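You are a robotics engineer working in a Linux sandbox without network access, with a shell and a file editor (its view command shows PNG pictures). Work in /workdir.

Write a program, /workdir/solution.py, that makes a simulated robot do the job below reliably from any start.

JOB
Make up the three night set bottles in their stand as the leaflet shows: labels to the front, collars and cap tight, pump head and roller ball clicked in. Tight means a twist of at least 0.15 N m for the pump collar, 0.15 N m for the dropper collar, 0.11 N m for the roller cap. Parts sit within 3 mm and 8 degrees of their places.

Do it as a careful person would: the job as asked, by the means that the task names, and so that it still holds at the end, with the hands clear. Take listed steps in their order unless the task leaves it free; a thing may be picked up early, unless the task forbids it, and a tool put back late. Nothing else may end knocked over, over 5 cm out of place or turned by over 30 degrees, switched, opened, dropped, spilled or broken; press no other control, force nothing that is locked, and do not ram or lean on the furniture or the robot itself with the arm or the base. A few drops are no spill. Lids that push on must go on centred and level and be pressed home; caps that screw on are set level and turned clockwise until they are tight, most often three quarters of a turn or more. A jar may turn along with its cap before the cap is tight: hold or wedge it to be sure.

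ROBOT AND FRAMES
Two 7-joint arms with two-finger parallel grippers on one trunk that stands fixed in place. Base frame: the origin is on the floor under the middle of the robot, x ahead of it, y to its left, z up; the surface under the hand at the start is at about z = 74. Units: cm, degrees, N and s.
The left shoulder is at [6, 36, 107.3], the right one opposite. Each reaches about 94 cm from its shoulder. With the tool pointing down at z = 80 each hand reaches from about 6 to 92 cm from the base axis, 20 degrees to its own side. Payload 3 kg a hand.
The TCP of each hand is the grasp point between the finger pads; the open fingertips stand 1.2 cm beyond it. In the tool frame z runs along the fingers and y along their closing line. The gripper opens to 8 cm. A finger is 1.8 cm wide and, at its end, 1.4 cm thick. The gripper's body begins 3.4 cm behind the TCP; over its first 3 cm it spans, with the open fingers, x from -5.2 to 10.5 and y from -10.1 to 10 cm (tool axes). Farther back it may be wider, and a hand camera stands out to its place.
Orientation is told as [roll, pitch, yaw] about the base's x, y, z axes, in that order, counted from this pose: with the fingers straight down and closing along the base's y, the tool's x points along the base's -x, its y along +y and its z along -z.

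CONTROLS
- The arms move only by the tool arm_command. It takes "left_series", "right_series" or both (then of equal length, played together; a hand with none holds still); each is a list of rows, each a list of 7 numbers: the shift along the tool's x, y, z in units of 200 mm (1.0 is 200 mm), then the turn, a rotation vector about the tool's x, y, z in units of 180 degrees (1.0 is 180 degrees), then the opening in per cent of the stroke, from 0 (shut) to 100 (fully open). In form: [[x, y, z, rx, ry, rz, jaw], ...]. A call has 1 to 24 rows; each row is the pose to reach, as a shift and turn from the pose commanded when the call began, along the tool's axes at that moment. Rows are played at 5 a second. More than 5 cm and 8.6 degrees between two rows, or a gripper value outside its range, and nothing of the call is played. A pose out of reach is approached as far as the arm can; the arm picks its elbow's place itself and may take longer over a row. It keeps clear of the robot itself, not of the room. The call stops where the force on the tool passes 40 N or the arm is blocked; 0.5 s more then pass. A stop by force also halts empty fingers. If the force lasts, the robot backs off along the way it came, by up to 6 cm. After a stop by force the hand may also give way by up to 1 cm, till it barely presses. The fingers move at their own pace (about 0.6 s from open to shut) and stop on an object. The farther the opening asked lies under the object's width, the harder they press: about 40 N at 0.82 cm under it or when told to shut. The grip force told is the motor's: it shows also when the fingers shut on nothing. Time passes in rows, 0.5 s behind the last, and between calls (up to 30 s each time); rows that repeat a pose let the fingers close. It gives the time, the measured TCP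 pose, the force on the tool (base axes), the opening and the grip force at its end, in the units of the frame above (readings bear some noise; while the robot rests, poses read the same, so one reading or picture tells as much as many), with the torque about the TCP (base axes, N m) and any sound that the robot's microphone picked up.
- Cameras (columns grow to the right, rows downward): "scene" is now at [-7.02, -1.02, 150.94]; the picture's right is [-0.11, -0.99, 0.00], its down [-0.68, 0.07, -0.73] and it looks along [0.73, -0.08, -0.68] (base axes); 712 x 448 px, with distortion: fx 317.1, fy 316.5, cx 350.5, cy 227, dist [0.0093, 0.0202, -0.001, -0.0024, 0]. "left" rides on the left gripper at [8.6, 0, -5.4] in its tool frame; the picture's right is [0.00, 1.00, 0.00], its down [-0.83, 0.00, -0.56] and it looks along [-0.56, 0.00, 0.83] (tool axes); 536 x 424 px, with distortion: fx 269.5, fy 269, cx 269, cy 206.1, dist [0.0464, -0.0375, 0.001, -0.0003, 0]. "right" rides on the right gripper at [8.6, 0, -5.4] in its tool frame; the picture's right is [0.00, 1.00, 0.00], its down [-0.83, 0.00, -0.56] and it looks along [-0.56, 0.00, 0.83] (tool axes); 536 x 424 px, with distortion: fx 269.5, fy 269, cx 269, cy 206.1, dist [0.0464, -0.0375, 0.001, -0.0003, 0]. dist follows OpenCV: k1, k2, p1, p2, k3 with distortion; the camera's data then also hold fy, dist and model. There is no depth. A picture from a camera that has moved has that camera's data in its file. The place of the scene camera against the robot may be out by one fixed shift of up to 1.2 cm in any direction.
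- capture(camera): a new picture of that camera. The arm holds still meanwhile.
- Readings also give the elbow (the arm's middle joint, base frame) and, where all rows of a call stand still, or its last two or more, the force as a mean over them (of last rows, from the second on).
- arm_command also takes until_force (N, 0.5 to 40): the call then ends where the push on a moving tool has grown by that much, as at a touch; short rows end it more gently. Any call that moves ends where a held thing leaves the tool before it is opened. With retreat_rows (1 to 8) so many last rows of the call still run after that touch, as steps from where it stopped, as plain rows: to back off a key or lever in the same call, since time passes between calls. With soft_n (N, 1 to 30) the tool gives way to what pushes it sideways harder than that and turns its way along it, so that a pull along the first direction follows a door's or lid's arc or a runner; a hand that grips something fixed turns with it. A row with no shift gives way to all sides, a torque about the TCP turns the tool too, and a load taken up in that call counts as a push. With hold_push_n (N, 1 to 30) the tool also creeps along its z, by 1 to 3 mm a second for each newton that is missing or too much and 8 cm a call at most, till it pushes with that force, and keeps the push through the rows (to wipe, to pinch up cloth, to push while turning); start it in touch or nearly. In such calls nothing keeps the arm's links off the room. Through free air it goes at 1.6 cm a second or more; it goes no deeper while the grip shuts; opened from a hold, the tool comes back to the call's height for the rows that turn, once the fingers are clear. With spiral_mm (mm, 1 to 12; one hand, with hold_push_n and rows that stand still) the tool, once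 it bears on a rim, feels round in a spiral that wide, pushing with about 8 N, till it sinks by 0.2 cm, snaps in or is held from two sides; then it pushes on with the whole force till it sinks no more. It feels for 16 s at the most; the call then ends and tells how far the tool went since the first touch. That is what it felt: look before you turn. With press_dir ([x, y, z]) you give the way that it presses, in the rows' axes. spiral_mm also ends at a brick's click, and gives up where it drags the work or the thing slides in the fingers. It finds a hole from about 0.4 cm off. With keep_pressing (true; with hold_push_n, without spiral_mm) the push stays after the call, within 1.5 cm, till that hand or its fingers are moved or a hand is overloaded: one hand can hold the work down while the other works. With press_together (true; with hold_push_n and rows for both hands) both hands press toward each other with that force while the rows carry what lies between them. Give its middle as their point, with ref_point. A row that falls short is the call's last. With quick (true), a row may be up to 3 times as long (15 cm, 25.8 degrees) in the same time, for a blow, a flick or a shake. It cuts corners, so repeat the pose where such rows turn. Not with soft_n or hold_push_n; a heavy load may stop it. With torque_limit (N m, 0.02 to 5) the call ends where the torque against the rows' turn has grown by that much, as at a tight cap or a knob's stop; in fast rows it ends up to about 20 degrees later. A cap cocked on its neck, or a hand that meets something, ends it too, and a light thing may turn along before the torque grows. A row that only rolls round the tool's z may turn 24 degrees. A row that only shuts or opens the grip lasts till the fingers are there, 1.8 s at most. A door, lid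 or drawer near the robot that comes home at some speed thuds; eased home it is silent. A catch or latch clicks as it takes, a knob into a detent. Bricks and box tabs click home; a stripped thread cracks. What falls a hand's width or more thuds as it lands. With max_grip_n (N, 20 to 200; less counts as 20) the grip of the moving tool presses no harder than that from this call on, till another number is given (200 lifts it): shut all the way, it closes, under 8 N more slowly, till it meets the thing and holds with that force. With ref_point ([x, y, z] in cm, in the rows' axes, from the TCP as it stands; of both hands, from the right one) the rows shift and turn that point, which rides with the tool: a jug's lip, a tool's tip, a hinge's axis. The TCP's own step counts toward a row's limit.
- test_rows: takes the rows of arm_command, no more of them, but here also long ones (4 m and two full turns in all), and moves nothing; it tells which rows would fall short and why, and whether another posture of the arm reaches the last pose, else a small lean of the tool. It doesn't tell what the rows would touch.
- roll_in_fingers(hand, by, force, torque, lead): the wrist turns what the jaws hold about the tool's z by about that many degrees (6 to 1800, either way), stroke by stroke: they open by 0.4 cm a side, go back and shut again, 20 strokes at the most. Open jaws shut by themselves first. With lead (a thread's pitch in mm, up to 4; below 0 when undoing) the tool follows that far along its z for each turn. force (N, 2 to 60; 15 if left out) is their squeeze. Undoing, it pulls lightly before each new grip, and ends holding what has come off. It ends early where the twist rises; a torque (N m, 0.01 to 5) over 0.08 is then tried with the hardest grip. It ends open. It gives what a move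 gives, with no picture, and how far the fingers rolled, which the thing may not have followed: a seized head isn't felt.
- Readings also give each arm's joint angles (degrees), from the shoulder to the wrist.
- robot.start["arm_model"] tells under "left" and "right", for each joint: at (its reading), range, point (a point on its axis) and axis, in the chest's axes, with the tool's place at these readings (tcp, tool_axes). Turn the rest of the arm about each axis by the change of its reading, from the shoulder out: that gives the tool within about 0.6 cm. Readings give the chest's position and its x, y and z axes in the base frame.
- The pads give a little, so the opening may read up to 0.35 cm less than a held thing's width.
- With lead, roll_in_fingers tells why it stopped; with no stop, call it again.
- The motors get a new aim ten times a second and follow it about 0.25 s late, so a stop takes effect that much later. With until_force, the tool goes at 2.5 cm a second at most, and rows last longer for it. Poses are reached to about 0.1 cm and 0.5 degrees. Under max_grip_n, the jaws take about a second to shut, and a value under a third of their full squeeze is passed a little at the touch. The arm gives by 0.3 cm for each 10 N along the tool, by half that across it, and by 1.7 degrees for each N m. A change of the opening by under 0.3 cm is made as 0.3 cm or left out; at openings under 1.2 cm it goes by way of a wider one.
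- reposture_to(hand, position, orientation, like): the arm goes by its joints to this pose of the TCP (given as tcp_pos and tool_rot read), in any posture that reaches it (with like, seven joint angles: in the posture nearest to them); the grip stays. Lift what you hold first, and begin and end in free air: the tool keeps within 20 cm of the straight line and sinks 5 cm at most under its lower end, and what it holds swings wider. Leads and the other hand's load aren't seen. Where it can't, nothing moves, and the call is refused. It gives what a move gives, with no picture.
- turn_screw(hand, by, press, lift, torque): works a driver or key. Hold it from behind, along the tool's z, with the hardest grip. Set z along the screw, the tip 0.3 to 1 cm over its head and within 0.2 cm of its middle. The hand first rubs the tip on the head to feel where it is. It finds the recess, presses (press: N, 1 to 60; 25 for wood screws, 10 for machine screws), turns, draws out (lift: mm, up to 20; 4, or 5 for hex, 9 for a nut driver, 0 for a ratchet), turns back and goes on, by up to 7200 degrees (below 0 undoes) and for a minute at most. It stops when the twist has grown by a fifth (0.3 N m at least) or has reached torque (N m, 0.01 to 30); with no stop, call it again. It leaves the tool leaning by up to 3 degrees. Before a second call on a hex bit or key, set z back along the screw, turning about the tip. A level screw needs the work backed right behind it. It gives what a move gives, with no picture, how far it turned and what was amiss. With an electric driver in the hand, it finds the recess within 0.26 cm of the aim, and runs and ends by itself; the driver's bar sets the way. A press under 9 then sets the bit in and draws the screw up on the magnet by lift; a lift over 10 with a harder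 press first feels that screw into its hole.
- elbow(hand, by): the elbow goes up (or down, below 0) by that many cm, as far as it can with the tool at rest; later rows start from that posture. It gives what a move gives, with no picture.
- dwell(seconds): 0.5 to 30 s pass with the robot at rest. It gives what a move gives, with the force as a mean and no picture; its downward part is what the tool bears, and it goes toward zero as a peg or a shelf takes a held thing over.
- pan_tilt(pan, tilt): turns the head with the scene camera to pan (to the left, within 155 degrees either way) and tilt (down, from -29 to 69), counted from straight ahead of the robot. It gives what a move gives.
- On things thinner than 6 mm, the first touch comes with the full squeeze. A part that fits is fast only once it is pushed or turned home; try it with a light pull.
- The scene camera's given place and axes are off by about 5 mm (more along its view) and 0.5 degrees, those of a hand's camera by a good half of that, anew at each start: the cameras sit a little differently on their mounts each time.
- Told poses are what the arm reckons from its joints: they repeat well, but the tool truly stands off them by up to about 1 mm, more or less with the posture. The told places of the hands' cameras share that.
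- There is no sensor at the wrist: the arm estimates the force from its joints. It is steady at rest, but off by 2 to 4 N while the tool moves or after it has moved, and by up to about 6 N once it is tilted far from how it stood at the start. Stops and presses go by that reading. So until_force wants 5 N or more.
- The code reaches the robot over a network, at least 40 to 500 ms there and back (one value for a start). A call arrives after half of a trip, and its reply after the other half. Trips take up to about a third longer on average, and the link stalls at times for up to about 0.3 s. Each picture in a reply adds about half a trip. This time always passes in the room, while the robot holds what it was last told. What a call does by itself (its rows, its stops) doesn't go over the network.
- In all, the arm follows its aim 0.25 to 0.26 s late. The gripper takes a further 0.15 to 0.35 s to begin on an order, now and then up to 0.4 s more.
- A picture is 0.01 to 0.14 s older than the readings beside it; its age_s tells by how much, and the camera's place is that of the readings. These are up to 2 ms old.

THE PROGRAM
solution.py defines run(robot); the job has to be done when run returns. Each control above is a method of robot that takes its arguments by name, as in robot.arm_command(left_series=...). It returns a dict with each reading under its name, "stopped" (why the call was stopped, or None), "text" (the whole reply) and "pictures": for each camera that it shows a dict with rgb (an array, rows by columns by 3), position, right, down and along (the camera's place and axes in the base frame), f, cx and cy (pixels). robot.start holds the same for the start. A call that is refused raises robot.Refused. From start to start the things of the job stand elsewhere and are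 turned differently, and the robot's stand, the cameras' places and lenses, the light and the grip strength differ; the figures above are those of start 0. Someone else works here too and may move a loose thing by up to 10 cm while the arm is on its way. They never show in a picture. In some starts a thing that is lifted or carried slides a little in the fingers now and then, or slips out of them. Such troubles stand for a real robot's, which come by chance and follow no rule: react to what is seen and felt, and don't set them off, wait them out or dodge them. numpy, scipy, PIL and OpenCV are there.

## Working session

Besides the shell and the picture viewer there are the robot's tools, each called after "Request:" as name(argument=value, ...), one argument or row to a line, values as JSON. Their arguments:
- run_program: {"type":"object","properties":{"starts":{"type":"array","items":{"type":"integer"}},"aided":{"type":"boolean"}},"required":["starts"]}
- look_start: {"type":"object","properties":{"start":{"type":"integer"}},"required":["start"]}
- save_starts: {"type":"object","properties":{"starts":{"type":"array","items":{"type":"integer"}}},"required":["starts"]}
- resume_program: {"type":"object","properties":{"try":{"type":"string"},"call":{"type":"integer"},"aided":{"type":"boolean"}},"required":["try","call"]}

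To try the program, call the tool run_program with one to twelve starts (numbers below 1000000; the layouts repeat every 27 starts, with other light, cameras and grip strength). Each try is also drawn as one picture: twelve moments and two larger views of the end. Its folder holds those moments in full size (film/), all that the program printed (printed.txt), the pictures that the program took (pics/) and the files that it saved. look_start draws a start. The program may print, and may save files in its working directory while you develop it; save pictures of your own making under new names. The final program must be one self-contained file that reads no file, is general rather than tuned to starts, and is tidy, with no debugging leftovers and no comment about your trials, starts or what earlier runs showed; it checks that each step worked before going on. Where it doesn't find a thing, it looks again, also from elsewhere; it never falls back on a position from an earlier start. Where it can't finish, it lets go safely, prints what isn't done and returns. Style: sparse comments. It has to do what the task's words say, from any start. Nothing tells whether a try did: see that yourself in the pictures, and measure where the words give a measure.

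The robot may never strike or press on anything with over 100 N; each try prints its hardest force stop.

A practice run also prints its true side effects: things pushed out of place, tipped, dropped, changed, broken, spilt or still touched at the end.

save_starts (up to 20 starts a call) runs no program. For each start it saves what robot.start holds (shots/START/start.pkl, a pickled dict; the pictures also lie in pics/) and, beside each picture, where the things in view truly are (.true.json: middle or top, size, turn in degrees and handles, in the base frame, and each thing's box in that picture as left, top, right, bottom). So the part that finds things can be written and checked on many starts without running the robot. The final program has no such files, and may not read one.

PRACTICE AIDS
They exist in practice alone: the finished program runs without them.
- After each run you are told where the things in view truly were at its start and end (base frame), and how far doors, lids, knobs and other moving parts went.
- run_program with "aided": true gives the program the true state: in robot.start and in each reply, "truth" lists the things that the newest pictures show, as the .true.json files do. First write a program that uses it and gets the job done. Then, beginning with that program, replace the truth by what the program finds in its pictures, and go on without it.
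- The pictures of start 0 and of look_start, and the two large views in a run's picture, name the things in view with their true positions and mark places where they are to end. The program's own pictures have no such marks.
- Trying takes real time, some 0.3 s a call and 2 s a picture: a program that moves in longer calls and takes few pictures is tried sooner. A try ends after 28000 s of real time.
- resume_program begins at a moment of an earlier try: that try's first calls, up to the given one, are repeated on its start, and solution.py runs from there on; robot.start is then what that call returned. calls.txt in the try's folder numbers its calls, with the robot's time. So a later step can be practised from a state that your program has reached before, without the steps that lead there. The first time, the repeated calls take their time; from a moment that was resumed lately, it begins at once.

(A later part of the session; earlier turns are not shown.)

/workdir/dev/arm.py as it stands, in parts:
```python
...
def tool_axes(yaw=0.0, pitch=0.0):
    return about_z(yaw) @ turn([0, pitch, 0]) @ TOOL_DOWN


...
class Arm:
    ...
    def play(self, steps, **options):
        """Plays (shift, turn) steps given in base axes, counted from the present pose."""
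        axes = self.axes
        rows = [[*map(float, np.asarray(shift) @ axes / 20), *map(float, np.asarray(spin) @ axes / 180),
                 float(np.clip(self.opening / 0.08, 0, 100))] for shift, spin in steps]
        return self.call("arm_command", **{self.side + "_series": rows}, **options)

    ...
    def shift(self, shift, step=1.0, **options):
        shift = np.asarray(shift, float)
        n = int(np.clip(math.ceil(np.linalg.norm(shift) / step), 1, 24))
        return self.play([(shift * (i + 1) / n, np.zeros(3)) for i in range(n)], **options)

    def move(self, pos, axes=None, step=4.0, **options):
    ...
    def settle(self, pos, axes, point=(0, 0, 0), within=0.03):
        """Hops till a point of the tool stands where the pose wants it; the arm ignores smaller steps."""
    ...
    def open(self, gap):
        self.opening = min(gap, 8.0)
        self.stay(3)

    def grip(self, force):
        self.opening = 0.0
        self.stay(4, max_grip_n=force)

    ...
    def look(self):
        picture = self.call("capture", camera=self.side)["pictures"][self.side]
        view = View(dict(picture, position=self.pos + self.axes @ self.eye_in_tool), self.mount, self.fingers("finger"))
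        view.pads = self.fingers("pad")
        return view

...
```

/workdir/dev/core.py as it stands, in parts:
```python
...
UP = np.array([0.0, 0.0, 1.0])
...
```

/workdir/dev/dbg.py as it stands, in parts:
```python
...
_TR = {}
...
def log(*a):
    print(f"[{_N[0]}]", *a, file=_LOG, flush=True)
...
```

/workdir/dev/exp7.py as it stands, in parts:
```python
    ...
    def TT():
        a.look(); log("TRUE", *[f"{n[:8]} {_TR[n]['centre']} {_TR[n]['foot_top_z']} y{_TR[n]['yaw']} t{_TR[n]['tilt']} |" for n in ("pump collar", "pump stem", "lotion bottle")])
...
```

```bash
cd /workdir/dev; cat exp3.py; echo ------; cat exp7.py; echo -----; cat fl.sh sl.sh build.sh lv.py off.py
```

```text
def run(robot):
    seed_truth(robot)
    readings = dict(robot.start)
    L, R = Arm(robot, readings, "left"), Arm(robot, readings, "right")
    def home(a):
        a.move([*a.pos[:2], max(a.pos[2], 97)]); a.opening = 8; a.move([50, 42 * a.sign, 102], tool_axes())
    home(L); home(R)
    stand, level = {}, {}
    for a in (R, L):
        s = stand[a] = truth_body("stand"); top = s.world((0, 0, STAND_TOP))
        v = a.look_at(top, 26); sp = calibrate_on_pads(a, v); snap(s, [v], (1, 1, 0), .1, spins(2, 1))
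        vs = [v, a.look_at(top, 20, -75 * a.sign), a.look_at(top, 20, 40 * a.sign, -15)]
        sh = calibrate_on_stand(a, vs, s); log("CALIB", a.side, a.mount, sp, sh, s.pos, s.yaw)
        level[a] = s.pos[2] - 74; home(a)
    placed = {}
    def T(*names):
        for n in names: t = _TR[n]; log("TRUE", n, t["centre"], t["foot_top_z"], t["yaw"], t.get("tilt"), {k: v for k, v in t.items() if k not in ("name", "centre", "size", "foot_top_z", "yaw", "tilt", "box")})

    def views(a, c, yaw, floor):
        d = max(16, (floor - c[2] + 5.4) / .893)
        a.move([*a.pos[:2], max(a.pos[2], 95)])
        return [a.look_at(c, d, yaw + (60 if yaw < -5 else -60)), a.look_at(c, d, yaw)]

    def pick(a, name, height, yaw, width, force, rnd=True):
        b = truth_body(name); b.pos[2] += level[a]
        a.opening = 8
        others = []
        if name in ("pump stem", "pipette", "roller ball"):
            t = Shape(); t.rods.append((0, 0, {"pump stem": .95, "pipette": .8, "roller ball": .95}[name], -9, -.02)); others = [Body(t, b.pos, np.eye(3))]
        vs = views(a, b.world((0, 0, height)), yaw, 89.5)
        p0 = b.pos.copy()
        snap(b, vs, (.5, .5, 0), .05, others=others)
        sh = fit(b, vs, (.3, .3, .05), 0, 0 if rnd else 3, others, reaches=(3, 2, 2, 1.5))
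        log("PICK", name, "share", sh, b.pos, "d", b.pos - p0, b.yaw)
        axes = tool_axes(yaw if rnd else yaw + wrap(b.yaw - _TR[name]["yaw"])); p = b.world((0, 0, height))
        a.opening = width + 1.4
        a.move([p[0], p[1], a.pos[2]], axes); a.move(p + UP * .3, axes, 2.5); a.settle(p, axes, within=.06)
        a.grip(force)
        hp, ha = (b.pos - a.pos) @ a.axes, a.axes.T @ b.axes
        log("grasp", hp); hp[1] = 0
        a.shift([0, 0, 2], .5); a.move([*p[:2], 97], step=3)
        return name, hp, ha

    def world(a, held):
        return Body(SHAPES[held[0]], a.pos + a.axes @ held[1], a.axes @ held[2])

    def in_hand(a, held, v):
        name, hp, ha = held
        h = world(a, held); pivot = -hp @ ha
        sc = snap(h, [v], (.12, 0, (-.3, 1.5)), .06, [(0, k, 0) for k in (-6, -3, 0, 3, 6)], frame=a.axes, pivot=pivot)
        sh = fit(h, [v], (.1, .03, .2), (.3, 3), .3, frame=a.axes, pivot=pivot, reaches=(3, 2, 2, 1.5))
        hp2, ha2 = (h.pos - a.pos) @ a.axes, a.axes.T @ h.axes
        d = a.axes.T @ (h.world(pivot) - a.pos)
        log("HELD", name, "moved", d, rotvec(ha2 @ ha.T).round(1), "score", round(sc, 2), round(sh, 2), "gap", a.gap)
        return (name, hp2, ha2) if abs(d[2]) > .3 else held

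    def hover(a, held, pos, yaw, lead, lift=.25):
        def goal():
            w = world(a, held)
            A = about_z(yaw) @ about_z(-w.yaw) @ w.axes
            A = about_z(yaw) @ held[2].T
            return pos - A @ (held[1] + held[2] @ lead), A
        P, A = goal()
        a.move([P[0], P[1], max(a.pos[2], P[2] + 3)], A, 3); a.move(P + UP * 2.5, A, 2)
        held = in_hand(a, held, a.look())
        P, A = goal(); P = P + UP * lift
        a.move(P + UP * .25, A, 1); a.settle(P, A, held[1] + held[2] @ lead)
        log("hover miss", world(a, held).world(lead) - pos)
        return held

    def measure(a, name, yaw, floor=93):
        b = placed[name]; s = stand[a]; H = BOTTLES[name][5]
        a.opening = 8
        vs = views(a, b.world((0, 0, H - 1)), yaw, floor)
        b.pos = s.world((BOTTLES[name][0], 0, POCKET_FLOOR)); b.axes = s.axes.copy()
        sh = fit(b, vs, (.05, .05, .1), 1, 1, [s] + list(placed.values()), reaches=(4, 3, 2, 2, 1.5))
        log("BOTTLE", name, (b.pos - s.pos) @ s.axes, "mouth", (b.world((0, 0, H)) - s.pos) @ s.axes, sh); T(name)
        return b.world((0, 0, H))

    def down(a, held, goal_z, push=8, spiral=3):
        left = lambda: world(a, held).pos[2] - goal_z
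        if left() > 2.5: a.shift([0, 0, 1.5 - left()], .3, until_force=6)
        r = a.shift([0, 0, -min(left() + .4, 2.4)], .1, until_force=6); log("DOWN", held[0], "left", round(left(), 2))
        if not r["stopped"]: r = a.shift([0, 0, -max(left(), 0) - .4], .1, until_force=6); log("DOWN", held[0], "left", round(left(), 2))
        if left() > .25:
            a.look(); T(held[0])
            a.stay(2, hold_push_n=push, spiral_mm=spiral); log("SPIRAL", held[0], "left", round(left(), 2))
            r = a.shift([0, 0, -min(max(left(), 0) + .4, 2.4)], .1, until_force=6); log("DOWN", held[0], "left", round(left(), 2))
        a.look(); T(held[0])

    def leave(a, name, width):
        a.open(width + .8); a.shift([0, 0, 4], 1); a.look(); T(name)

    def put_bottle(a, name, yaw_off, depth):
        at, half, sh, neck, bore, H, _ = BOTTLES[name]
        held = pick(a, name, sh - depth, _TR[name]["yaw"] + 90 + yaw_off, 2 * half, 30, False)
        s = stand[a]
        held = hover(a, held, s.world((at, 0, STAND_TOP)), s.yaw, np.zeros(3))
        down(a, held, s.pos[2] + POCKET_FLOOR); leave(a, name, 2 * half)
        placed[name] = world(a, held)

    def insert(a, name, mouth, height, width, lead, yaw, goal, force=20, pickyaw=0, **k):
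        held = pick(a, name, height, pickyaw, width, force, name != "pump head")
        w = world(a, held)
        held = hover(a, held, mouth, w.yaw + yaw - a.yaw if name != "pump head" else yaw, np.array([0, 0, -lead]))
        down(a, held, goal, **k)
        return held

    def roll(a, name, by, torque, n=3):
        for i in range(n):
            r = a.call("roll_in_fingers", hand=a.side, by=by, force=15, torque=torque, lead=3); a.opening = a.gap; a.look(); T(name)
            if "stopped:" in r["text"]: break

    put_bottle(L, "lotion bottle", 0, 1.4); home(L)
    put_bottle(R, "serum bottle", 90, .7); home(R)
    put_bottle(L, "eye gel bottle", 0, .8)
    a = L; sy = stand[a].yaw + 90
    mouth = measure(a, "lotion bottle", sy)
    held = insert(a, "pump stem", mouth, 1.5, 1.2, 7.8, sy, mouth[2], push=12); leave(a, "pump stem", 1.2)
    held = insert(a, "pump collar", mouth + UP * 2.6, 1.75, 3.2, 0, sy, mouth[2] - .9)
    roll(a, "pump collar", 720, .2); leave(a, "pump collar", 3.6)
    held = insert(a, "pump head", mouth + UP * 2.6, 1.5, 1.8, 0, stand[a].yaw, mouth[2] + 1.5, force=40, pickyaw=_TR["pump head"]["yaw"] + 90, push=10, spiral=2)
    for f in (15, 25, 35):
        r = a.shift([0, 0, -1.5], .1, until_force=f); a.look(); T("pump head", "pump stem")
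        if "click" in r["text"]: break
    leave(a, "pump head", 1.8); home(L)
    a = R; sy = stand[a].yaw + 180
    mouth = measure(a, "serum bottle", sy, 95)
    held = insert(a, "pipette", mouth, 1.7, 1.2, 6.0, sy, mouth[2], push=12); leave(a, "pipette", 1.2)
    held = insert(a, "dropper collar", mouth + UP * 3.2, 2.1, 2.6, 0, sy + 50, mouth[2] - .9)
    for i in range(12):
        z0 = a.pos[2]
        r = a.play([(UP * -.3 * (k + 1) * 4 / 360, UP * -4 * (k + 1)) for k in range(24)], torque_limit=.3); st = r["stopped"]
        a.look(); T("dropper collar")
        if st: break
        a.open(3.4); a.move(a.pos, tool_axes(sy + 50)); a.grip(20)
    leave(a, "dropper collar", 2.6)
    sy -= 90
    mouth = measure(a, "eye gel bottle", sy, 95)
    held = insert(a, "roller ball", mouth, 1.32, 1.5, .8, sy, mouth[2] + .3, force=40, push=10, spiral=2)
    for f in (15, 25, 35):
        r = a.shift([0, 0, -1.2], .1, until_force=f); a.look(); T("roller ball")
        if "click" in r["text"]: break
    leave(a, "roller ball", 1.5)
    held = insert(a, "roller cap", mouth + UP * 1.3, 3.0, 2.4, 0, sy, mouth[2] - .9)
    roll(a, "roller cap", 720, .15); leave(a, "roller cap", 2.8)
    a.move([*a.pos[:2], 97]); a.look_at(stand[a].world((0, 0, 8)), 24); home(R)
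------
TR0 = {'stand': {'name': 'bottle stand', 'centre': [72.9, 4.2, 75.4], 'size': [20.0, 7.6, 2.8], 'yaw': -94.0, 'tilt': 0, 'foot_top_z': [74.0, 76.8], 'box': [18, 232, 171, 285]}, 'lotion bottle': {'name': 'lotion bottle', 'centre': [76.0, 34.5, 79.4], 'size': [3.8, 3.8, 10.0], 'yaw': -76.0, 'tilt': 0, 'foot_top_z': [74.4, 84.4], 'box': [279, 258, 311, 326]}, 'serum bottle': {'name': 'serum bottle', 'centre': [77.2, -14.7, 78.4], 'size': [3.2, 3.2, 8.0], 'yaw': -104.0, 'tilt': 0, 'foot_top_z': [74.4, 82.4], 'box': [-22, 265, 14, 314]}, 'eye gel bottle': {'name': 'eye gel bottle', 'centre': [76.0, 24.0, 78.0], 'size': [2.6, 2.6, 7.2], 'yaw': -102.0, 'tilt': 0, 'foot_top_z': [74.4, 81.6], 'box': [216, 262, 238, 307]}, 'pump stem': {'name': 'pump stem', 'centre': [76.5, 41.0, 79.8], 'size': [2.3, 2.3, 10.4], 'yaw': -90.0, 'tilt': 0, 'foot_top_z': [74.6, 85.0], 'box': [333, 306, 349, 329]}, 'pipette': {'name': 'dropper pipette', 'centre': [79.5, -31.5, 79.2], 'size': [1.7, 1.7, 9.2], 'yaw': -84.0, 'tilt': 0, 'foot_top_z': [74.6, 83.8]}, 'pump collar': {'name': 'pump collar', 'centre': [69.0, 37.0, 75.3], 'size': [3.2, 3.2, 1.8], 'yaw': -90.0, 'tilt': 0, 'foot_top_z': [74.4, 76.2], 'box': [299, 227, 322, 250]}, 'pump head': {'name': 'pump head', 'centre': [69.2, 27.8, 75.3], 'size': [1.8, 3.3, 1.8], 'yaw': -20.0, 'tilt': 0, 'foot_top_z': [74.4, 76.2], 'box': [239, 233, 260, 249]}, 'dropper collar': {'name': 'dropper collar', 'centre': [70.6, -18.9, 75.3], 'size': [2.6, 2.6, 1.8], 'yaw': -84.0, 'tilt': 0, 'foot_top_z': [74.4, 76.2]}, 'roller ball': {'name': 'roller ball', 'centre': [72.6, -32.3, 75.7], 'size': [1.5, 1.5, 2.2], 'yaw': -84.0, 'tilt': 0, 'foot_top_z': [74.6, 76.8]}, 'roller cap': {'name': 'roller cap', 'centre': [75.2, -24.5, 76.0], 'size': [2.4, 2.4, 3.2],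 'yaw': -84.0, 'tilt': 0, 'foot_top_z': [74.4, 77.6]}, 'left serum tray': {'name': 'left serum tray', 'centre': [73.0, 31.5, 78.2], 'size': [27.0, 16.0, 8.4], 'yaw': -90.0, 'tilt': 0, 'foot_top_z': [74.0, 82.4], 'box': [181, 213, 368, 310]}, 'right serum tray': {'name': 'right serum tray', 'centre': [75.0, -22.5, 77.3], 'size': [27.0, 16.0, 6.6], 'yaw': -84.0, 'tilt': 0, 'foot_top_z': [74.0, 80.6], 'box': [-23, 219, 48, 298]}}
EYES = np.array([8.61, -0.00999999999999801, -5.349999999999994]), np.array([8.629999999999995, 0.14000000000000057, -5.430000000000007])


@guard
def run(robot):
    seed_truth(robot)
    readings = dict(robot.start)
    L, R = Arm(robot, readings, "left"), Arm(robot, readings, "right")
    def home(a):
        a.move([*a.pos[:2], max(a.pos[2], 97)]); a.opening = 8; a.move([50, 42 * a.sign, 102], tool_axes())
    _TR.update(TR0); seed_truth(robot)
    R.mount = np.array([-0.238, -0.24, 0.147, -0.035, -0.379, 0.246]); L.mount = np.array([0.023, 0.031, -0.457, 0.149, 0.103, -0.105])
    L.eye_in_tool, R.eye_in_tool = EYES
    stand = {R: Body(SHAPES["stand"], [72.921, 4.227, 73.98], about_z(-94.236)), L: Body(SHAPES["stand"], [72.92, 4.178, 74.012], about_z(-94.346))}
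    level = {R: -.02, L: .012}
    placed = {n: Body(SHAPES[n], stand[L].world((v[0], 0, .8)), stand[L].axes) for n, v in BOTTLES.items()}
    def T(*names):
        for n in names: t = _TR[n]; log("TRUE", n, t["centre"], t["foot_top_z"], t["yaw"], t.get("tilt"), {k: v for k, v in t.items() if k not in ("name", "centre", "size", "foot_top_z", "yaw", "tilt", "box")})

    def views(a, c, yaw, floor):
        d = max(16, (floor - c[2] + 5.4) / .893)
        a.move([*a.pos[:2], max(a.pos[2], 95)])
        return [a.look_at(c, d, yaw + (60 if yaw < -5 else -60)), a.look_at(c, d, yaw)]

    def pick(a, name, height, yaw, width, force, rnd=True):
        b = truth_body(name); b.pos[2] += level[a]
        a.opening = 8
        others = []
        if name in ("pump stem", "pipette", "roller ball"):
            t = Shape(); t.rods.append((0, 0, {"pump stem": .95, "pipette": .8, "roller ball": .95}[name], -9, -.02)); others = [Body(t, b.pos, np.eye(3))]
        vs = views(a, b.world((0, 0, height)), yaw, 89.5)
        p0 = b.pos.copy()
        snap(b, vs, (.5, .5, 0), .05, others=others)
        sh = fit(b, vs, (.3, .3, .05), 0, 0 if rnd else 3, others, reaches=(3, 2, 2, 1.5))
        log("PICK", name, "share", sh, b.pos, "d", b.pos - p0, b.yaw)
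        axes = tool_axes(yaw if rnd else yaw + wrap(b.yaw - _TR[name]["yaw"])); p = b.world((0, 0, height))
        a.opening = width + 1.4
        a.move([p[0], p[1], a.pos[2]], axes); a.move(p + UP * .3, axes, 2.5); a.settle(p, axes, within=.06)
        a.grip(force)
        hp, ha = (b.pos - a.pos) @ a.axes, a.axes.T @ b.axes
        log("grasp", hp); hp[1] = 0
        a.shift([0, 0, 2], .5); a.move([*p[:2], 97], step=3)
        return name, hp, ha

    def world(a, held):
        return Body(SHAPES[held[0]], a.pos + a.axes @ held[1], a.axes @ held[2])

    def in_hand(a, held, v):
        name, hp, ha = held
        h = world(a, held); pivot = -hp @ ha
        sc = snap(h, [v], (.12, 0, (-.3, 1.5)), .06, [(0, k, 0) for k in (-6, -3, 0, 3, 6)], frame=a.axes, pivot=pivot)
        sh = fit(h, [v], (.1, .03, .2), (.3, 3), .3, frame=a.axes, pivot=pivot, reaches=(3, 2, 2, 1.5))
        hp2, ha2 = (h.pos - a.pos) @ a.axes, a.axes.T @ h.axes
        d = a.axes.T @ (h.world(pivot) - a.pos)
        log("HELD", name, "moved", d, rotvec(ha2 @ ha.T).round(1), "score", round(sc, 2), round(sh, 2), "gap", a.gap)
        return (name, hp2, ha2) if abs(d[2]) > .3 else held

    def hover(a, held, pos, yaw, lead, lift=.25):
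        def goal():
            w = world(a, held)
            A = about_z(yaw) @ about_z(-w.yaw) @ w.axes
            A = about_z(yaw) @ held[2].T
            return pos - A @ (held[1] + held[2] @ lead), A
        P, A = goal()
        a.move([P[0], P[1], max(a.pos[2], P[2] + 3)], A, 3); a.move(P + UP * 2.5, A, 2)
        held = in_hand(a, held, a.look())
        P, A = goal(); P = P + UP * lift
        a.move(P + UP * .25, A, 1); a.settle(P, A, held[1] + held[2] @ lead)
        log("hover miss", world(a, held).world(lead) - pos)
        return held

    def measure(a, name, yaw, floor=93):
        b = placed[name]; s = stand[a]; H = BOTTLES[name][5]
        a.opening = 8
        vs = views(a, b.world((0, 0, H - 1)), yaw, floor)
        b.pos = s.world((BOTTLES[name][0], 0, POCKET_FLOOR)); b.axes = s.axes.copy()
        sh = fit(b, vs, (.05, .05, .1), 1, 1, [s] + list(placed.values()), reaches=(4, 3, 2, 2, 1.5))
        log("BOTTLE", name, (b.pos - s.pos) @ s.axes, "mouth", (b.world((0, 0, H)) - s.pos) @ s.axes, sh); T(name)
        return b.world((0, 0, H))

    def down(a, held, goal_z, push=8, spiral=3):
        left = lambda: world(a, held).pos[2] - goal_z
        if left() > 2.5: a.shift([0, 0, 1.5 - left()], .3, until_force=6)
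        r = a.shift([0, 0, -min(left() + .4, 2.4)], .1, until_force=6); log("DOWN", held[0], "left", round(left(), 2))
        if not r["stopped"]: r = a.shift([0, 0, -max(left(), 0) - .4], .1, until_force=6); log("DOWN", held[0], "left", round(left(), 2))
        if left() > .25:
            a.look(); T(held[0])
            a.stay(2, hold_push_n=push, spiral_mm=spiral); log("SPIRAL", held[0], "left", round(left(), 2))
            r = a.shift([0, 0, -min(max(left(), 0) + .4, 2.4)], .1, until_force=6); log("DOWN", held[0], "left", round(left(), 2))
        a.look(); T(held[0])

    def leave(a, name, width):
        a.open(width + .8); a.shift([0, 0, 4], 1); a.look(); T(name)

    def put_bottle(a, name, yaw_off, depth):
        at, half, sh, neck, bore, H, _ = BOTTLES[name]
        held = pick(a, name, sh - depth, _TR[name]["yaw"] + 90 + yaw_off, 2 * half, 30, False)
        s = stand[a]
        held = hover(a, held, s.world((at, 0, STAND_TOP)), s.yaw, np.zeros(3))
        down(a, held, s.pos[2] + POCKET_FLOOR); leave(a, name, 2 * half)
        placed[name] = world(a, held)

    def insert(a, name, mouth, height, width, lead, yaw, goal, force=20, pickyaw=0, **k):
        for _ in range(3):
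            try: held = pick(a, name, height, pickyaw, width, force, name != "pump head"); break
            except Trouble as e: log("SLIP", e); a.open(8); a.look(); T(name)
        w = world(a, held)
        held = hover(a, held, mouth, w.yaw + yaw - a.yaw if name != "pump head" else yaw, np.array([0, 0, -lead]))
        down(a, held, goal, **k)
        return held

    def roll(a, name, by, torque, n=3):
        for i in range(n):
            r = a.call("roll_in_fingers", hand=a.side, by=by, force=15, torque=torque, lead=3); a.opening = a.gap; a.look(); T(name)
            if "stopped:" in r["text"]: break


    a = L
    C = np.array([73.42, 10.57, 86.2]); D = np.array([-.17, .05, -1]); Y = 75
    a.opening = 0
    def TT():
        a.look(); log("TRUE", *[f"{n[:8]} {_TR[n]['centre']} {_TR[n]['foot_top_z']} y{_TR[n]['yaw']} t{_TR[n]['tilt']} |" for n in ("pump collar", "pump stem", "lotion bottle")])
    def regrip():
        a.open(4.4); a.move(C + UP * .3, tool_axes(Y), 1); a.settle(C, tool_axes(Y), within=.06); a.grip(60)
    def check(tag):
        a.move([*C[:2], a.pos[2] + .6], tool_axes(a.yaw), .3); a.look()
        up = _TR["lotion bottle"]["foot_top_z"][0] > 74.95
        log("RESULT", tag, "ENGAGED" if up else "free", _TR["pump stem"]["foot_top_z"], _TR["pump collar"]["foot_top_z"])
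        a.shift([0, 0, -.6], .3)
        return up
    A = tool_axes(-4); X = np.array([73.44, 10.57, 0])
    caught = lambda: _TR["pump collar"]["centre"][2] < 85.29
    a.open(4.4); a.move(a.pos, A); TT()
    for kind, h, dx in (("both", 6, .1), ("both", 4, .1), ("collar", 3.6, .05), ("both", 6, .16)) * 14:
        if kind == "both":
            t = _TR["pump stem"]; g = np.array([73.48, 10.56, t["foot_top_z"][1] - .7]); a.opening = 2.4; z = 87.65
        else:
            t = _TR["pump collar"]; g = np.r_[t["centre"][:2], t["centre"][2] + .85]; a.opening = 4.4; z = 86.23
        w = a.opening
        a.move(g, A, 2.5); a.grip(40)
        P = X + [dx, 0, z + h]
        a.move(P + UP * .3, A, 2.5); a.settle(P, A, within=.05)
        a.open(w); TT(); log("DROP", kind, h, dx, caught(), _TR["pump collar"]["centre"], _TR["pump collar"]["tilt"], _TR["pump stem"]["tilt"], a.pos)
        if _TR["pump collar"]["centre"][2] > 85.6 or caught():
            t = _TR["pump collar"]; c = caught()
            if t["centre"][2] < 84: break
            a.opening = 4.4; g = np.r_[t["centre"][:2], t["centre"][2] + .85]
            a.move(g, A, 2.5); a.grip(40)
            if c: a.play([(UP * .024 * k, UP * 16 * k) for k in range(1, 6)]); a.shift([0, 0, .2])
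            else: a.move(X + UP * (a.pos[2] + .3), A); a.shift([0, 0, -2], .1, until_force=6)
            a.open(4.4); a.move(X + UP * 89, A); TT()
            if caught(): log("STILL"); break
    a.shift([0, 0, 5]); TT()
-----
#!/bin/bash
cat /workdir/runs/$1*/log.txt | sed -E 's/stops so far: ([0-9]+), the hardest at ([0-9]+) N/S\1:\2/; s/ +/ /g; s/; the commanded pose.*//; s/ \{\}$//; s/\((left|right) hand\)//; s/the force on the tool changed by as much as was asked/F/' | grep -v "capture" | cut -c1-${2:-200}
#!/bin/bash
# short log
grep -E "^\[[0-9]+\] [A-Zgh]|roll0|spiral|hold_push|torque_limit|sound|click|Error|reach|${2:-zzzz}" /workdir/runs/$1*/log.txt | sed -E 's/ +/ /g; s/the commanded pose.*//; s/the force on the tool changed by as much as was asked/F/; s/ \{\}$//; s/\((left|right) hand\)//' | cut -c1-260
#!/bin/bash
cd /workdir/dev; cat "$@" > ../solution.py; python3 -m py_compile ../solution.py
import sys,pickle,glob,numpy as np,cv2
from mont import mont
def loadv(run,n):
    p,st,side,mount,eye=pickle.load(open(f'{run}/v{n:04d}.pkl','rb')); p['rgb']=cv2.imdecode(p['rgb'],1); return p,st,side,mount,eye
if __name__=='__main__':
    import argparse
    a=argparse.ArgumentParser(); a.add_argument('run'); a.add_argument('n',nargs='+',type=int); a.add_argument('-c',type=int,default=4); a.add_argument('-s',type=float,default=1.5); a.add_argument('-g',type=float,default=.65); a.add_argument('--crop',type=int,nargs=4,default=[130,40,410,330]); a.add_argument('-o',default='/workdir/m.png')
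    a=a.parse_args(); run=glob.glob('/workdir/runs/'+a.run+'*')[0]; ims=[]
    for n in a.n:
        im=cv2.rotate(loadv(run,n)[0]['rgb'][...,::-1],cv2.ROTATE_180)[a.crop[1]:a.crop[3],a.crop[0]:a.crop[2]].copy(); cv2.putText(im,str(n),(3,12),0,.4,(0,255,255)); ims.append(im)
    mont(ims,a.o,a.c,a.s,gamma=a.g)
# offline loader of program parts
import pickle,glob,os,sys,time
exec(''.join(open('/workdir/dev/'+f).read() for f in PARTS))
from lv import loadv
from mont import mont
np.set_printoptions(suppress=True,linewidth=200,precision=3)
class FakeArm(Arm):
    def __init__(s,st,side,mount=None,eye=(8.6,0,-5.4)): s.readings=st; s.side=side; s.sign=1 if side=='left' else -1; s.mount=np.zeros(6) if mount is None else mount; s.eye_in_tool=np.array(eye)
    def call(s,c,**k): return {'pictures':{s.side:s.pic}}
def getview(run,n,mount=None):
    run=glob.glob('/workdir/runs/'+run+'*')[0]
    p,st,side,m,eye=loadv(run,n); a=FakeArm(st,side,m if mount is None else mount,eye); a.pic=p; v=a.look(); v.arm=a; return v
def oldview(f,side,mount=None):
    p,tr,st=pickle.load(open(f,'rb')); st['truth']=tr; a=FakeArm(st,side,mount); a.pic=p; v=a.look(); v.arm=a; return v
NAMES={'bottle stand':'stand','dropper pipette':'pipette'}
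def truths(st):
    t=st['truth']; out={}
    for x in (t if isinstance(t,list) else t['things']):
        n=NAMES.get(x['name'],x['name']); p=np.array(x['centre'],float); p[2]=x['foot_top_z'][0]; R=about_z(x['yaw'])
        if n=='pump head': p+=R@[0,.75,0]
        p[2]+={'pump stem':7.8,'pipette':6.0,'roller ball':.8}.get(n,0); out[n]=Body(SHAPES.get(n),p,R)
    return out
def draw(view,bodies,others=(),scale=3,crop=None,gamma=.7):
    im=(255*(view.rgb[...,::-1]/255.)**gamma).astype(np.uint8)
    im=cv2.resize(im,None,fx=scale,fy=scale,interpolation=cv2.INTER_CUBIC); allp=[np.zeros((0,2))]
    for b in bodies:
        i,px,n=view.edges_of(b,others); allp.append(px)
        for q in px: cv2.circle(im,tuple(np.round(((q+.5)*scale-.5)*8).astype(int)),6,(0,255,255),-1,cv2.LINE_AA,3)
    if crop:
        a=np.vstack(allp); c=(a.min(0)+a.max(0))/2 if len(a) else view.size/2
        x,y=np.clip(c-np.array(crop)/2,0,view.size-crop).astype(int)
        im=im[y*scale:(y+crop[1])*scale,x*scale:(x+crop[0])*scale]
    return cv2.rotate(im,cv2.ROTATE_180)
```

```bash
cd /workdir/dev; ./fl.sh 046 170 | tail -50
```

```text
[55] 315s l arm_2 p[73.53 10.54 89.89] r[0.0, -0.3, -3.7] F[-0.8, -0.8, 0.8] Tz0.01 g3.08/31.9 S1:56
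[56] 317s l arm_3 p[73.53 10.5 89.86] r[0.0, -0.3, -3.7] F[-1.0, -0.1, 1.7] Tz0.2 g4.37/0.0 S1:56
[57] TRUE pump col [73.4, 10.6, 85.4] [84.4, 86.3] y67.0 t2 | pump ste [73.5, 10.6, 83.1] [77.9, 88.4] y-28.0 t2 | lotion b [73.4, 10.6, 79.8] [74.8, 84.8] y-94.0 t0 |
[57] DROP collar 3.6 0.05 False [73.4, 10.6, 85.4] 2 2 [73.53 10.5 89.86]
[58] 318s l arm_2 p[73.52 10.59 87.69] r[0.0, 0.2, -4.2] F[-2.0, -0.5, 3.9] Tz0.01 g2.38/0.0 S1:56
[59] 320s l arm_4 {'max_grip_n': 40} p[73.52 10.59 87.69] r[0.0, 0.2, -4.2] F[-1.8, -0.4, 3.6] Tz-0.01 g1.08/31.5 S1:56
[60] 321s l arm_4 p[73.61 10.63 93.97] r[0.0, 0.3, -4.2] F[-2.5, -0.5, -1.5] Tz0.04 g1.08/31.8 S1:56
[61] 322s l arm_2 p[73.57 10.59 93.64] r[0.0, -0.2, -3.7] F[-1.2, -0.4, 1.4] Tz0.02 g1.08/31.0 S1:56
[62] 324s l arm_3 p[73.55 10.54 93.66] r[0.0, -0.1, -3.8] F[-0.6, -1.0, 1.2] Tz0.03 g2.38/0.0 S1:56
[63] TRUE pump col [73.4, 10.6, 85.4] [84.4, 86.3] y66.0 t1 | pump ste [73.5, 10.6, 83.1] [77.9, 88.4] y-27.0 t1 | lotion b [73.4, 10.6, 79.8] [74.8, 84.8] y-94.0 t0 |
[63] DROP both 6 0.16 False [73.4, 10.6, 85.4] 1 1 [73.55 10.54 93.66]
[64] 325s l arm_4 p[73.48 10.52 87.68] r[0.0, 0.0, -3.8] F[-1.7, -1.0, 1.9] Tz0.05 g2.38/0.1 S1:56
[65] 327s l arm_4 {'max_grip_n': 40} p[73.46 10.55 87.7 ] r[0.0, -0.1, -4.3] F[0.2, -1.6, 0.6] Tz0.03 g1.08/32.5 S1:56
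[66] 328s l arm_4 p[73.54 10.58 93.88] r[-0.1, 0.3, -3.8] F[-1.3, 0.5, 0.0] Tz0.07 g1.08/31.9 S1:56
[67] 329s l arm_2 p[73.58 10.57 93.69] r[-0.1, 0.2, -3.8] F[-1.7, 0.3, 0.8] Tz0.0 g1.08/32.1 S1:56
[68] 331s l arm_3 p[73.59 10.57 93.69] r[-0.1, 0.2, -3.8] F[-1.6, 0.4, 0.8] Tz-0.02 g2.38/0.0 S1:56
[69] TRUE pump col [73.4, 10.6, 85.4] [84.4, 86.4] y66.0 t2 | pump ste [73.5, 10.6, 83.1] [77.9, 88.4] y-27.0 t2 | lotion b [73.4, 10.6, 79.8] [74.8, 84.8] y-94.0 t0 |
[69] DROP both 6 0.1 False [73.4, 10.6, 85.4] 2 2 [73.59 10.57 93.69]
[70] 332s l arm_4 p[73.5 10.55 87.66] r[0.0, -0.1, -3.8] F[-0.2, -1.6, 1.3] Tz-0.11 g2.38/0.0 S1:56
[71] 334s l arm_4 {'max_grip_n': 40} p[73.5 10.54 87.68] r[0.0, -0.2, -3.8] F[-0.4, -1.2, 0.8] Tz-0.11 g1.08/31.7 S1:56
[72] 335s l arm_3 p[73.51 10.59 92.06] r[-0.1, 0.3, -4.3] F[-1.8, -2.3, -1.0] Tz-0.14 g1.08/31.8 S1:56
[73] 336s l arm_2 p[73.52 10.59 91.58] r[-0.1, 0.2, -4.3] F[-0.7, 0.5, 0.9] Tz0.1 g1.08/32.1 S1:56
[74] 338s l arm_3 p[73.51 10.59 91.57] r[-0.1, 0.2, -4.3] F[-0.9, 0.5, 1.1] Tz0.1 g2.38/0.1 S1:56
[75] TRUE pump col [73.5, 10.6, 85.4] [84.4, 86.5] y60.0 t5 | pump ste [73.5, 10.6, 83.1] [77.9, 88.4] y-19.0 t4 | lotion b [73.4, 10.5, 79.8] [74.8, 84.8] y-94.0 t0 |
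[75] DROP both 4 0.1 False [73.5, 10.6, 85.4] 5 4 [73.51 10.59 91.57]
[76] 339s l arm_3 p[73.57 10.59 86.31] r[0.0, -0.2, -3.8] F[-0.7, -0.7, 2.0] Tz0.06 g4.37/0.1 S1:56
[77] 341s l arm_4 {'max_grip_n': 40} p[73.55 10.67 86.29] r[0.0, -0.2, -3.9] F[-1.1, -1.1, 2.0] Tz-0.03 g3.16/31.9 S1:56
[78] 342s l arm_3 p[73.47 10.53 90.08] r[0.4, 0.3, -3.8] F[-0.6, -0.1, -0.2] Tz-0.07 g3.16/32.1 S1:56
[79] 343s l arm_2 p[73.59 10.53 89.88] r[-0.3, -0.3, -4.4] F[-1.1, -0.6, 1.2] Tz-0.11 g3.16/32.0 S1:56
[80] 344s l arm_2 p[73.44 10.58 89.82] r[0.1, 0.3, -3.8] F[-0.9, -0.5, 1.8] Tz0.07 g3.16/32.1 S1:56
[81] 346s l arm_3 p[73.45 10.58 89.82] r[0.1, 0.3, -3.8] F[-0.8, -0.7, 1.4] Tz0.0 g4.46/0.1 S1:56
[82] TRUE pump col [73.4, 10.5, 86.4] [85.1, 87.7] y61.0 t11 | pump ste [73.5, 10.6, 83.1] [77.9, 88.3] y-20.0 t0 | lotion b [73.4, 10.5, 79.8] [74.8, 84.8] y-94.0 t0 |
[82] DROP collar 3.6 0.05 False [73.4, 10.5, 86.4] 11 0 [73.45 10.58 89.82]
[83] 347s l arm_2 p[73.41 10.47 87.26] r[0.2, -0.3, -3.8] F[0.0, -2.0, 3.8] Tz0.04 g4.46/0.1 S1:56
[84] 348s l arm_4 {'max_grip_n': 40} p[73.42 10.47 87.24] r[0.2, -0.3, -3.8] F[0.1, -2.0, 4.0] Tz0.04 g3.13/32.2 S1:56
[85] 349s l arm_1 p[73.4 10.57 87.54] r[-0.4, 0.2, -4.3] F[-1.7, -0.1, 2.8] Tz-0.12 g3.13/32.0 S1:56
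[86] 351s l arm_20 {'until_force': 6} p[73.5 10.57 87.19] r[-0.5, -0.1, -4.3] F[-2.0, -1.4, 3.5] Tz-0.08 g3.13/31.9 S1:56 stopped in row 9 : F
[87] 353s l arm_3 p[73.45 10.56 87.14] r[0.0, -0.1, -4.3] F[-0.9, -1.2, 3.2] Tz0.08 g4.43/0.0 S1:56
[88] 354s l arm_1 p[73.41 10.62 88.94] r[-0.1, 0.3, -3.8] F[-0.5, -0.5, 0.2] Tz-0.03 g4.43/0.1 S1:56
[89] TRUE pump col [73.4, 10.5, 86.5] [85.1, 87.8] y60.0 t12 | pump ste [73.5, 10.6, 83.1] [77.9, 88.4] y-17.0 t2 | lotion b [73.4, 10.6, 79.8] [74.8, 84.8] y-94.0 t0 |
[90] 355s l arm_1 p[73.56 10.53 88.09] r[-0.3, -0.2, -4.3] F[-1.5, -0.6, 4.1] Tz-0.04 g2.46/1.3 S1:56
[91] 361s l arm_4 {'max_grip_n': 40} p[73.63 10.65 88.29] r[-0.1, -0.5, -4.3] F[-0.3, 1.2, 8.2] Tz-0.19 g1.49/32.5 S1:56
[92] 362s l arm_3 p[73.47 10.47 93.49] r[-0.1, 0.5, -3.8] F[-1.2, -0.9, -0.2] Tz-0.01 g1.43/32.2 S1:56
[93] 363s l arm_2 p[73.66 10.55 93.62] r[0.1, -0.3, -3.9] F[-0.1, -2.1, 1.8] Tz-0.03 g1.43/31.3 S1:56
[94] 364s l arm_2 p[73.55 10.55 93.57] r[0.1, -0.3, -3.9] F[-1.1, 0.4, 2.0] Tz-0.17 g1.43/32.5 S1:56
[95] 366s l arm_3 p[73.58 10.53 93.61] r[0.1, -0.3, -3.9] F[0.5, 0.2, 1.6] Tz-0.11 g2.43/0.0 S1:56
[96] TRUE pump col [74.2, 22.4, 75.9] [73.7, 78.2] y13.0 t90 | pump ste [74.7, 18.1, 77.4] [74.3, 80.5] y3.0 t109 | lotion b [74.3, 15.3, 78.4] [74.9, 81.8] y86.0 t109 |
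[96] DROP both 6 0.16 True [74.2, 22.4, 75.9] 90 109 [73.58 10.53 93.61]
[97] 367s l arm_5 p[73.59 10.59 98.65] r[0.1, -0.3, -3.9] F[-1.2, -0.8, 1.5] Tz-0.02 g2.43/0.2 S1:56
[98] TRUE pump col [74.2, 22.4, 75.9] [73.7, 78.2] y13.0 t90 | pump ste [74.7, 18.1, 77.4] [74.3, 80.5] y3.0 t109 | lotion b [74.3, 15.3, 78.4] [74.9, 81.8] y86.0 t109 |
```

```bash
cd /workdir/dev; ./fl.sh 032 190 | tail -32; cat head6.py | tail -22; ls ../runs/032_start3 | head -20; tail -5 ../runs/032_start3/calls.txt | cut -c1-200
```

```text
[27] TRUE pump collar [73.4, 10.7, 84.8] [83.9, 85.7] 89.0 0
[27] TRUE pump stem [73.6, 10.6, 82.5] [77.3, 87.7] -129.0 2
[27] TRUE lotion bottle [73.4, 10.6, 79.8] [74.8, 84.8] -96.0 1
[28] 366s l arm_24 {'torque_limit': 1.3} p[73.48 10.61 85.1 ] r[0.2, -0.4, -116.5] F[-0.6, -0.1, 0.4] Tz0.27 g3.1/32.1 S1:56
[28] TURNED 95.6987782752835 None [-0.08, -0.01, 0.27]
[29] TRUE pump collar [73.5, 10.6, 84.7] [83.8, 85.6] -6.0 0
[29] TRUE pump stem [73.6, 10.6, 82.4] [77.2, 87.7] -144.0 1
[29] TRUE lotion bottle [73.5, 10.6, 79.8] [74.8, 84.8] -97.0 0
[30] 368s l arm_3 p[73.48 10.61 85.1 ] r[0.2, -0.4, -117.0] F[-0.5, 0.2, 0.5] Tz0.11 g4.4/0.0 S1:56
[31] 372s l arm_17 p[73.45 10.66 85.09] r[0.2, -0.3, -20.5] F[-0.6, -0.2, 1.9] Tz0.04 g4.4/0.0 S1:56
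[32] 376s l arm_17 p[73.49 10.5 85.15] r[-0.2, 0.0, 74.8] F[-2.3, -1.5, 0.8] Tz-0.2 g4.4/0.1 S1:56
[33] 377s l arm_2 p[73.45 10.58 85.11] r[-0.2, -0.1, 74.7] F[-2.0, -1.6, 1.0] Tz0.17 g4.4/0.1 S1:56
[34] 378s l arm_4 {'max_grip_n': 60} p[73.44 10.58 85.1 ] r[-0.4, -0.1, 74.7] F[-0.9, -1.4, 1.0] Tz0.08 g3.08/31.9 S1:56
[35] 384s l arm_24 {'torque_limit': 1.3} p[73.5 10.64 85.04] r[-0.2, 0.4, -21.2] F[1.9, -0.4, 1.1] Tz0.3 g3.05/31.5 S1:56
[35] TURNED 95.89790559958116 None [0.17, -0.07, 0.3]
[36] TRUE pump collar [73.4, 10.6, 84.6] [83.7, 85.6] -97.0 0
[36] TRUE pump stem [73.6, 10.6, 82.4] [77.1, 87.6] -142.0 1
[36] TRUE lotion bottle [73.4, 10.6, 79.8] [74.8, 84.8] -97.0 0
[37] 389s l arm_24 {'torque_limit': 1.3} p[73.42 10.6 84.97] r[0.1, 0.3, -117.3] F[-0.3, -2.3, 2.7] Tz-0.09 g3.05/31.5 S1:56
[37] TURNED 96.1019198546451 None [0.3, -0.01, -0.09]
[38] TRUE pump collar [73.5, 10.6, 84.6] [83.6, 85.5] 167.0 0
[38] TRUE pump stem [73.6, 10.6, 82.3] [77.0, 87.5] -144.0 1
[38] TRUE lotion bottle [73.5, 10.6, 79.8] [74.8, 84.8] -97.0 0
[39] 391s l arm_3 p[73.43 10.6 84.97] r[0.1, 0.3, -117.3] F[-0.2, -2.1, 2.7] Tz-0.17 g4.35/0.0 S1:56
[40] 395s l arm_17 p[73.38 10.65 84.95] r[-0.2, 0.3, -21.1] F[-2.8, -1.7, 1.5] Tz-0.08 g4.35/0.1 S1:56
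[41] 399s l arm_17 p[73.44 10.56 84.95] r[0.3, -0.3, 74.9] F[-1.7, -2.4, 0.2] Tz0.06 g4.35/0.1 S1:56
[42] 401s l arm_4 {'max_grip_n': 60} p[73.48 10.56 85.03] r[0.2, -0.3, 74.9] F[-2.3, -2.6, 0.6] Tz0.01 g3.13/31.9 S1:56
[43] 402s l arm_3 p[73.48 10.56 85.03] r[0.2, -0.3, 74.9] F[-2.6, -2.8, 0.3] Tz0.01 g4.43/0.0 S1:56
[44] 404s l arm_4 p[73.43 10.59 88.98] r[0.2, -0.3, 74.9] F[-0.6, -0.4, 0.6] Tz0.14 g4.43/0.1 S1:56
[45] TRUE pump collar [73.4, 10.6, 84.5] [83.6, 85.4] 168.0 0
[45] TRUE pump stem [73.6, 10.5, 82.2] [77.0, 87.5] -146.0 1
[45] TRUE lotion bottle [73.4, 10.6, 79.8] [74.8, 84.8] -96.0 0
        down(a, held, goal, **k)
        return held

    def roll(a, name, by, torque, n=3):
        for i in range(n):
            r = a.call("roll_in_fingers", hand=a.side, by=by, force=15, torque=torque, lead=3); a.opening = a.gap; a.look(); T(name)
            if "stopped:" in r["text"]: break


    a = L
    C = np.array([73.42, 10.57, 86.2]); D = np.array([-.17, .05, -1]); Y = 75
    a.opening = 0
    def TT():
        a.look(); log("TRUE", *[f"{n[:8]} {_TR[n]['centre']} {_TR[n]['foot_top_z']} y{_TR[n]['yaw']} t{_TR[n]['tilt']} |" for n in ("pump collar", "pump stem", "lotion bottle")])
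    def regrip():
        a.open(4.4); a.move(C + UP * .3, tool_axes(Y), 1); a.settle(C, tool_axes(Y), within=.06); a.grip(60)
    def check(tag):
        a.move([*C[:2], a.pos[2] + .6], tool_axes(a.yaw), .3); a.look()
        up = _TR["lotion bottle"]["foot_top_z"][0] > 74.95
        log("RESULT", tag, "ENGAGED" if up else "free", _TR["pump stem"]["foot_top_z"], _TR["pump collar"]["foot_top_z"])
        a.shift([0, 0, -.6], .3)
        return up
calls.txt
film
film.png
log.txt
pics
printed.txt
solution.py
v0005.pkl
v0007.pkl
v0009.pkl
v0011.pkl
v0019.pkl
v0021.pkl
v0027.pkl
v0029.pkl
v0036.pkl
v0038.pkl
v0045.pkl
226 398.9 s arm_command
227 400.6 s arm_command
228 402.2 s arm_command
229 403.5 s arm_command
230 403.6 s capture
```

```bash
cd /workdir/dev; cat head6.py > exp7.py; cat >> exp7.py <<'EOF'
    X = np.array([73.43, 10.57, 84.85])
    a.open(4.4); a.move(X + UP * .3, tool_axes(75), 1); a.settle(X, tool_axes(75), within=.05); a.grip(60)
    for i in range(19):
        r = a.play([(UP * -.003 * k, UP * -3.4 * k) for k in (1, 2, 3)] + [(UP * -.009, UP * -10.2)] * 2)
        a.look()
        log("STEP", i, "hand", round(a.yaw, 1), "Tz", r["left_ft_torque"][2], "collar", _TR["pump collar"]["yaw"], _TR["pump collar"]["foot_top_z"], "bottle", _TR["lotion bottle"]["yaw"], "stand", _TR["stand"]["yaw"], r.get("heard"))
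    a.open(4.4); a.shift([0, 0, 5]); TT()
EOF
./build.sh core.py shapes.py arm.py calib.py dbg.py exp7.py
```

```text
(no output)
```

Request:
resume_program(
  try="032_start3",
  call=230,
  aided=true,
)

```text
start 3: the program ran to its end; ended at 445 s after 46 calls; force stops 0; side effects: none; picture: runs/047_start3/film.png
truly, at the start (base frame, cm): bottle stand middle [72.9, 4.2, 75.4], turned -94.0 degrees; lotion bottle middle [76.0, 34.5, 79.4], turned -76.0 degrees; serum bottle middle [77.2, -14.7, 78.4], turned -104.0 degrees; eye gel bottle middle [76.0, 24.0, 78.0], turned -102.0 degrees; pump stem middle [76.5, 41.0, 79.8], turned -90.0 degrees; dropper pipette middle [79.5, -31.5, 79.2], turned -84.0 degrees; pump collar middle [69.0, 37.0, 75.3], turned -90.0 degrees; pump head middle [69.2, 27.8, 75.3], turned -20.0 degrees; dropper collar middle [70.6, -18.9, 75.3], turned -84.0 degrees; roller ball middle [72.6, -32.3, 75.7], turned -84.0 degrees; roller cap middle [75.2, -24.5, 76.0], turned -84.0 degrees; left serum tray middle [73.0, 31.5, 78.2], turned -90.0 degrees; right serum tray middle [75.0, -22.5, 77.3], turned -84.0 degrees
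truly, at the end (base frame, cm): bottle stand middle [66.9, 11.2, 75.4], turned 173.0 degrees; lotion bottle middle [73.3, 10.4, 79.8], turned 172.0 degrees; serum bottle middle [66.9, 11.2, 78.8], turned 174.0 degrees; eye gel bottle middle [61.0, 11.9, 78.4], turned 173.0 degrees; pump stem middle [73.3, 10.3, 82.2], turned 107.0 degrees; dropper pipette middle [79.5, -31.5, 79.2], turned -84.0 degrees; pump collar middle [73.3, 10.4, 84.5], turned -9.0 degrees; pump head middle [69.2, 27.8, 75.3], turned -20.0 degrees; dropper collar middle [70.6, -18.9, 75.3], turned -84.0 degrees; roller ball middle [72.6, -32.3, 75.7], turned -84.0 degrees; roller cap middle [75.2, -24.5, 76.0], turned -84.0 degrees; left serum tray middle [73.0, 31.5, 78.2], turned -90.0 degrees; night set leaflet middle [105.0, 15.0, 87.3], turned -88.0 degrees; right serum tray middle [75.0, -22.5, 77.3], turned -84.0 degrees
```

```bash
cd /workdir/dev; ./fl.sh 047 190 | grep -E "STEP|TRUE|heard"
```

```text
[7] STEP 0 hand 65.0 Tz -0.08 collar 158.0 [83.6, 85.4] bottle -97.0 stand -95.0 None
[9] STEP 1 hand 54.8 Tz 0.08 collar 148.0 [83.6, 85.4] bottle -97.0 stand -95.0 None
[11] STEP 2 hand 44.7 Tz 0.02 collar 138.0 [83.6, 85.4] bottle -97.0 stand -95.0 None
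[13] STEP 3 hand 34.4 Tz 0.03 collar 127.0 [83.6, 85.4] bottle -97.0 stand -95.0 None
[15] STEP 4 hand 24.5 Tz 0.14 collar 117.0 [83.6, 85.4] bottle -97.0 stand -95.0 None
[17] STEP 5 hand 14.4 Tz 0.16 collar 107.0 [83.6, 85.4] bottle -97.0 stand -95.0 None
[19] STEP 6 hand 3.9 Tz 0.07 collar 104.0 [83.6, 85.4] bottle -97.0 stand -95.0 None
[21] STEP 7 hand -5.9 Tz 0.42 collar 99.0 [83.6, 85.4] bottle -97.0 stand -95.0 None
[23] STEP 8 hand -15.8 Tz 0.45 collar 90.0 [83.6, 85.4] bottle -101.0 stand -99.0 None
[25] STEP 9 hand -26.4 Tz 0.47 collar 80.0 [83.6, 85.4] bottle -109.0 stand -107.0 None
[27] STEP 10 hand -36.5 Tz 0.39 collar 70.0 [83.6, 85.4] bottle -117.0 stand -115.0 None
[29] STEP 11 hand -46.6 Tz 0.24 collar 59.0 [83.6, 85.4] bottle -125.0 stand -124.0 None
[31] STEP 12 hand -56.9 Tz 0.38 collar 49.0 [83.6, 85.4] bottle -134.0 stand -133.0 None
[33] STEP 13 hand -67.2 Tz 0.15 collar 39.0 [83.6, 85.4] bottle -143.0 stand -141.0 None
[35] STEP 14 hand -77.3 Tz 0.3 collar 29.0 [83.6, 85.4] bottle -152.0 stand -150.0 None
[37] STEP 15 hand -87.5 Tz 0.4 collar 19.0 [83.6, 85.4] bottle -161.0 stand -159.0 None
[39] STEP 16 hand -97.7 Tz 0.29 collar 10.0 [83.6, 85.4] bottle -170.0 stand -168.0 None
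[41] STEP 17 hand -107.6 Tz 0.37 collar 0.0 [83.6, 85.4] bottle -179.0 stand -177.0 None
[43] STEP 18 hand -118.0 Tz 0.13 collar -9.0 [83.6, 85.4] bottle 171.0 stand 173.0 None
[46] TRUE pump col [73.3, 10.4, 84.5] [83.6, 85.4] y-9.0 t0 | pump ste [73.3, 10.3, 82.2] [77.0, 87.4] y107.0 t0 | lotion b [73.3, 10.4, 79.8] [74.8, 84.8] y172.0 t0 |
```

```bash
cd /workdir/dev; cat head6.py > exp7.py; cat >> exp7.py <<'EOF'
    X = np.array([73.43, 10.57, 84.85])
    a.open(4.4); a.move(X + UP * .3, tool_axes(75), 1); a.settle(X, tool_axes(75), within=.05); a.grip(200)
    a.play([(UP * -.003 * k, UP * -4 * k) for k in range(1, 9)])
    a.shift(D * 1.5, .1)
    for i in range(30):
        r = a.play([(UP * 0, UP * -2.5 * k) for k in (1, 2, 2, 2)])
        a.look()
        log("STEP", i, "hand", round(a.yaw, 1), "Tz", r["left_ft_torque"][2], "Fz", a.force[2], "collar-bottle", _TR["pump collar"]["yaw"] - _TR["lotion bottle"]["yaw"], "collar-hand", _TR["pump collar"]["yaw"] - round(a.yaw), _TR["pump collar"]["foot_top_z"], "stand", _TR["stand"]["yaw"], r.get("heard"))
    a.open(4.4); a.shift([0, 0, 5]); TT()
EOF
./build.sh core.py shapes.py arm.py calib.py dbg.py exp7.py
```

```text
(no output)
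```

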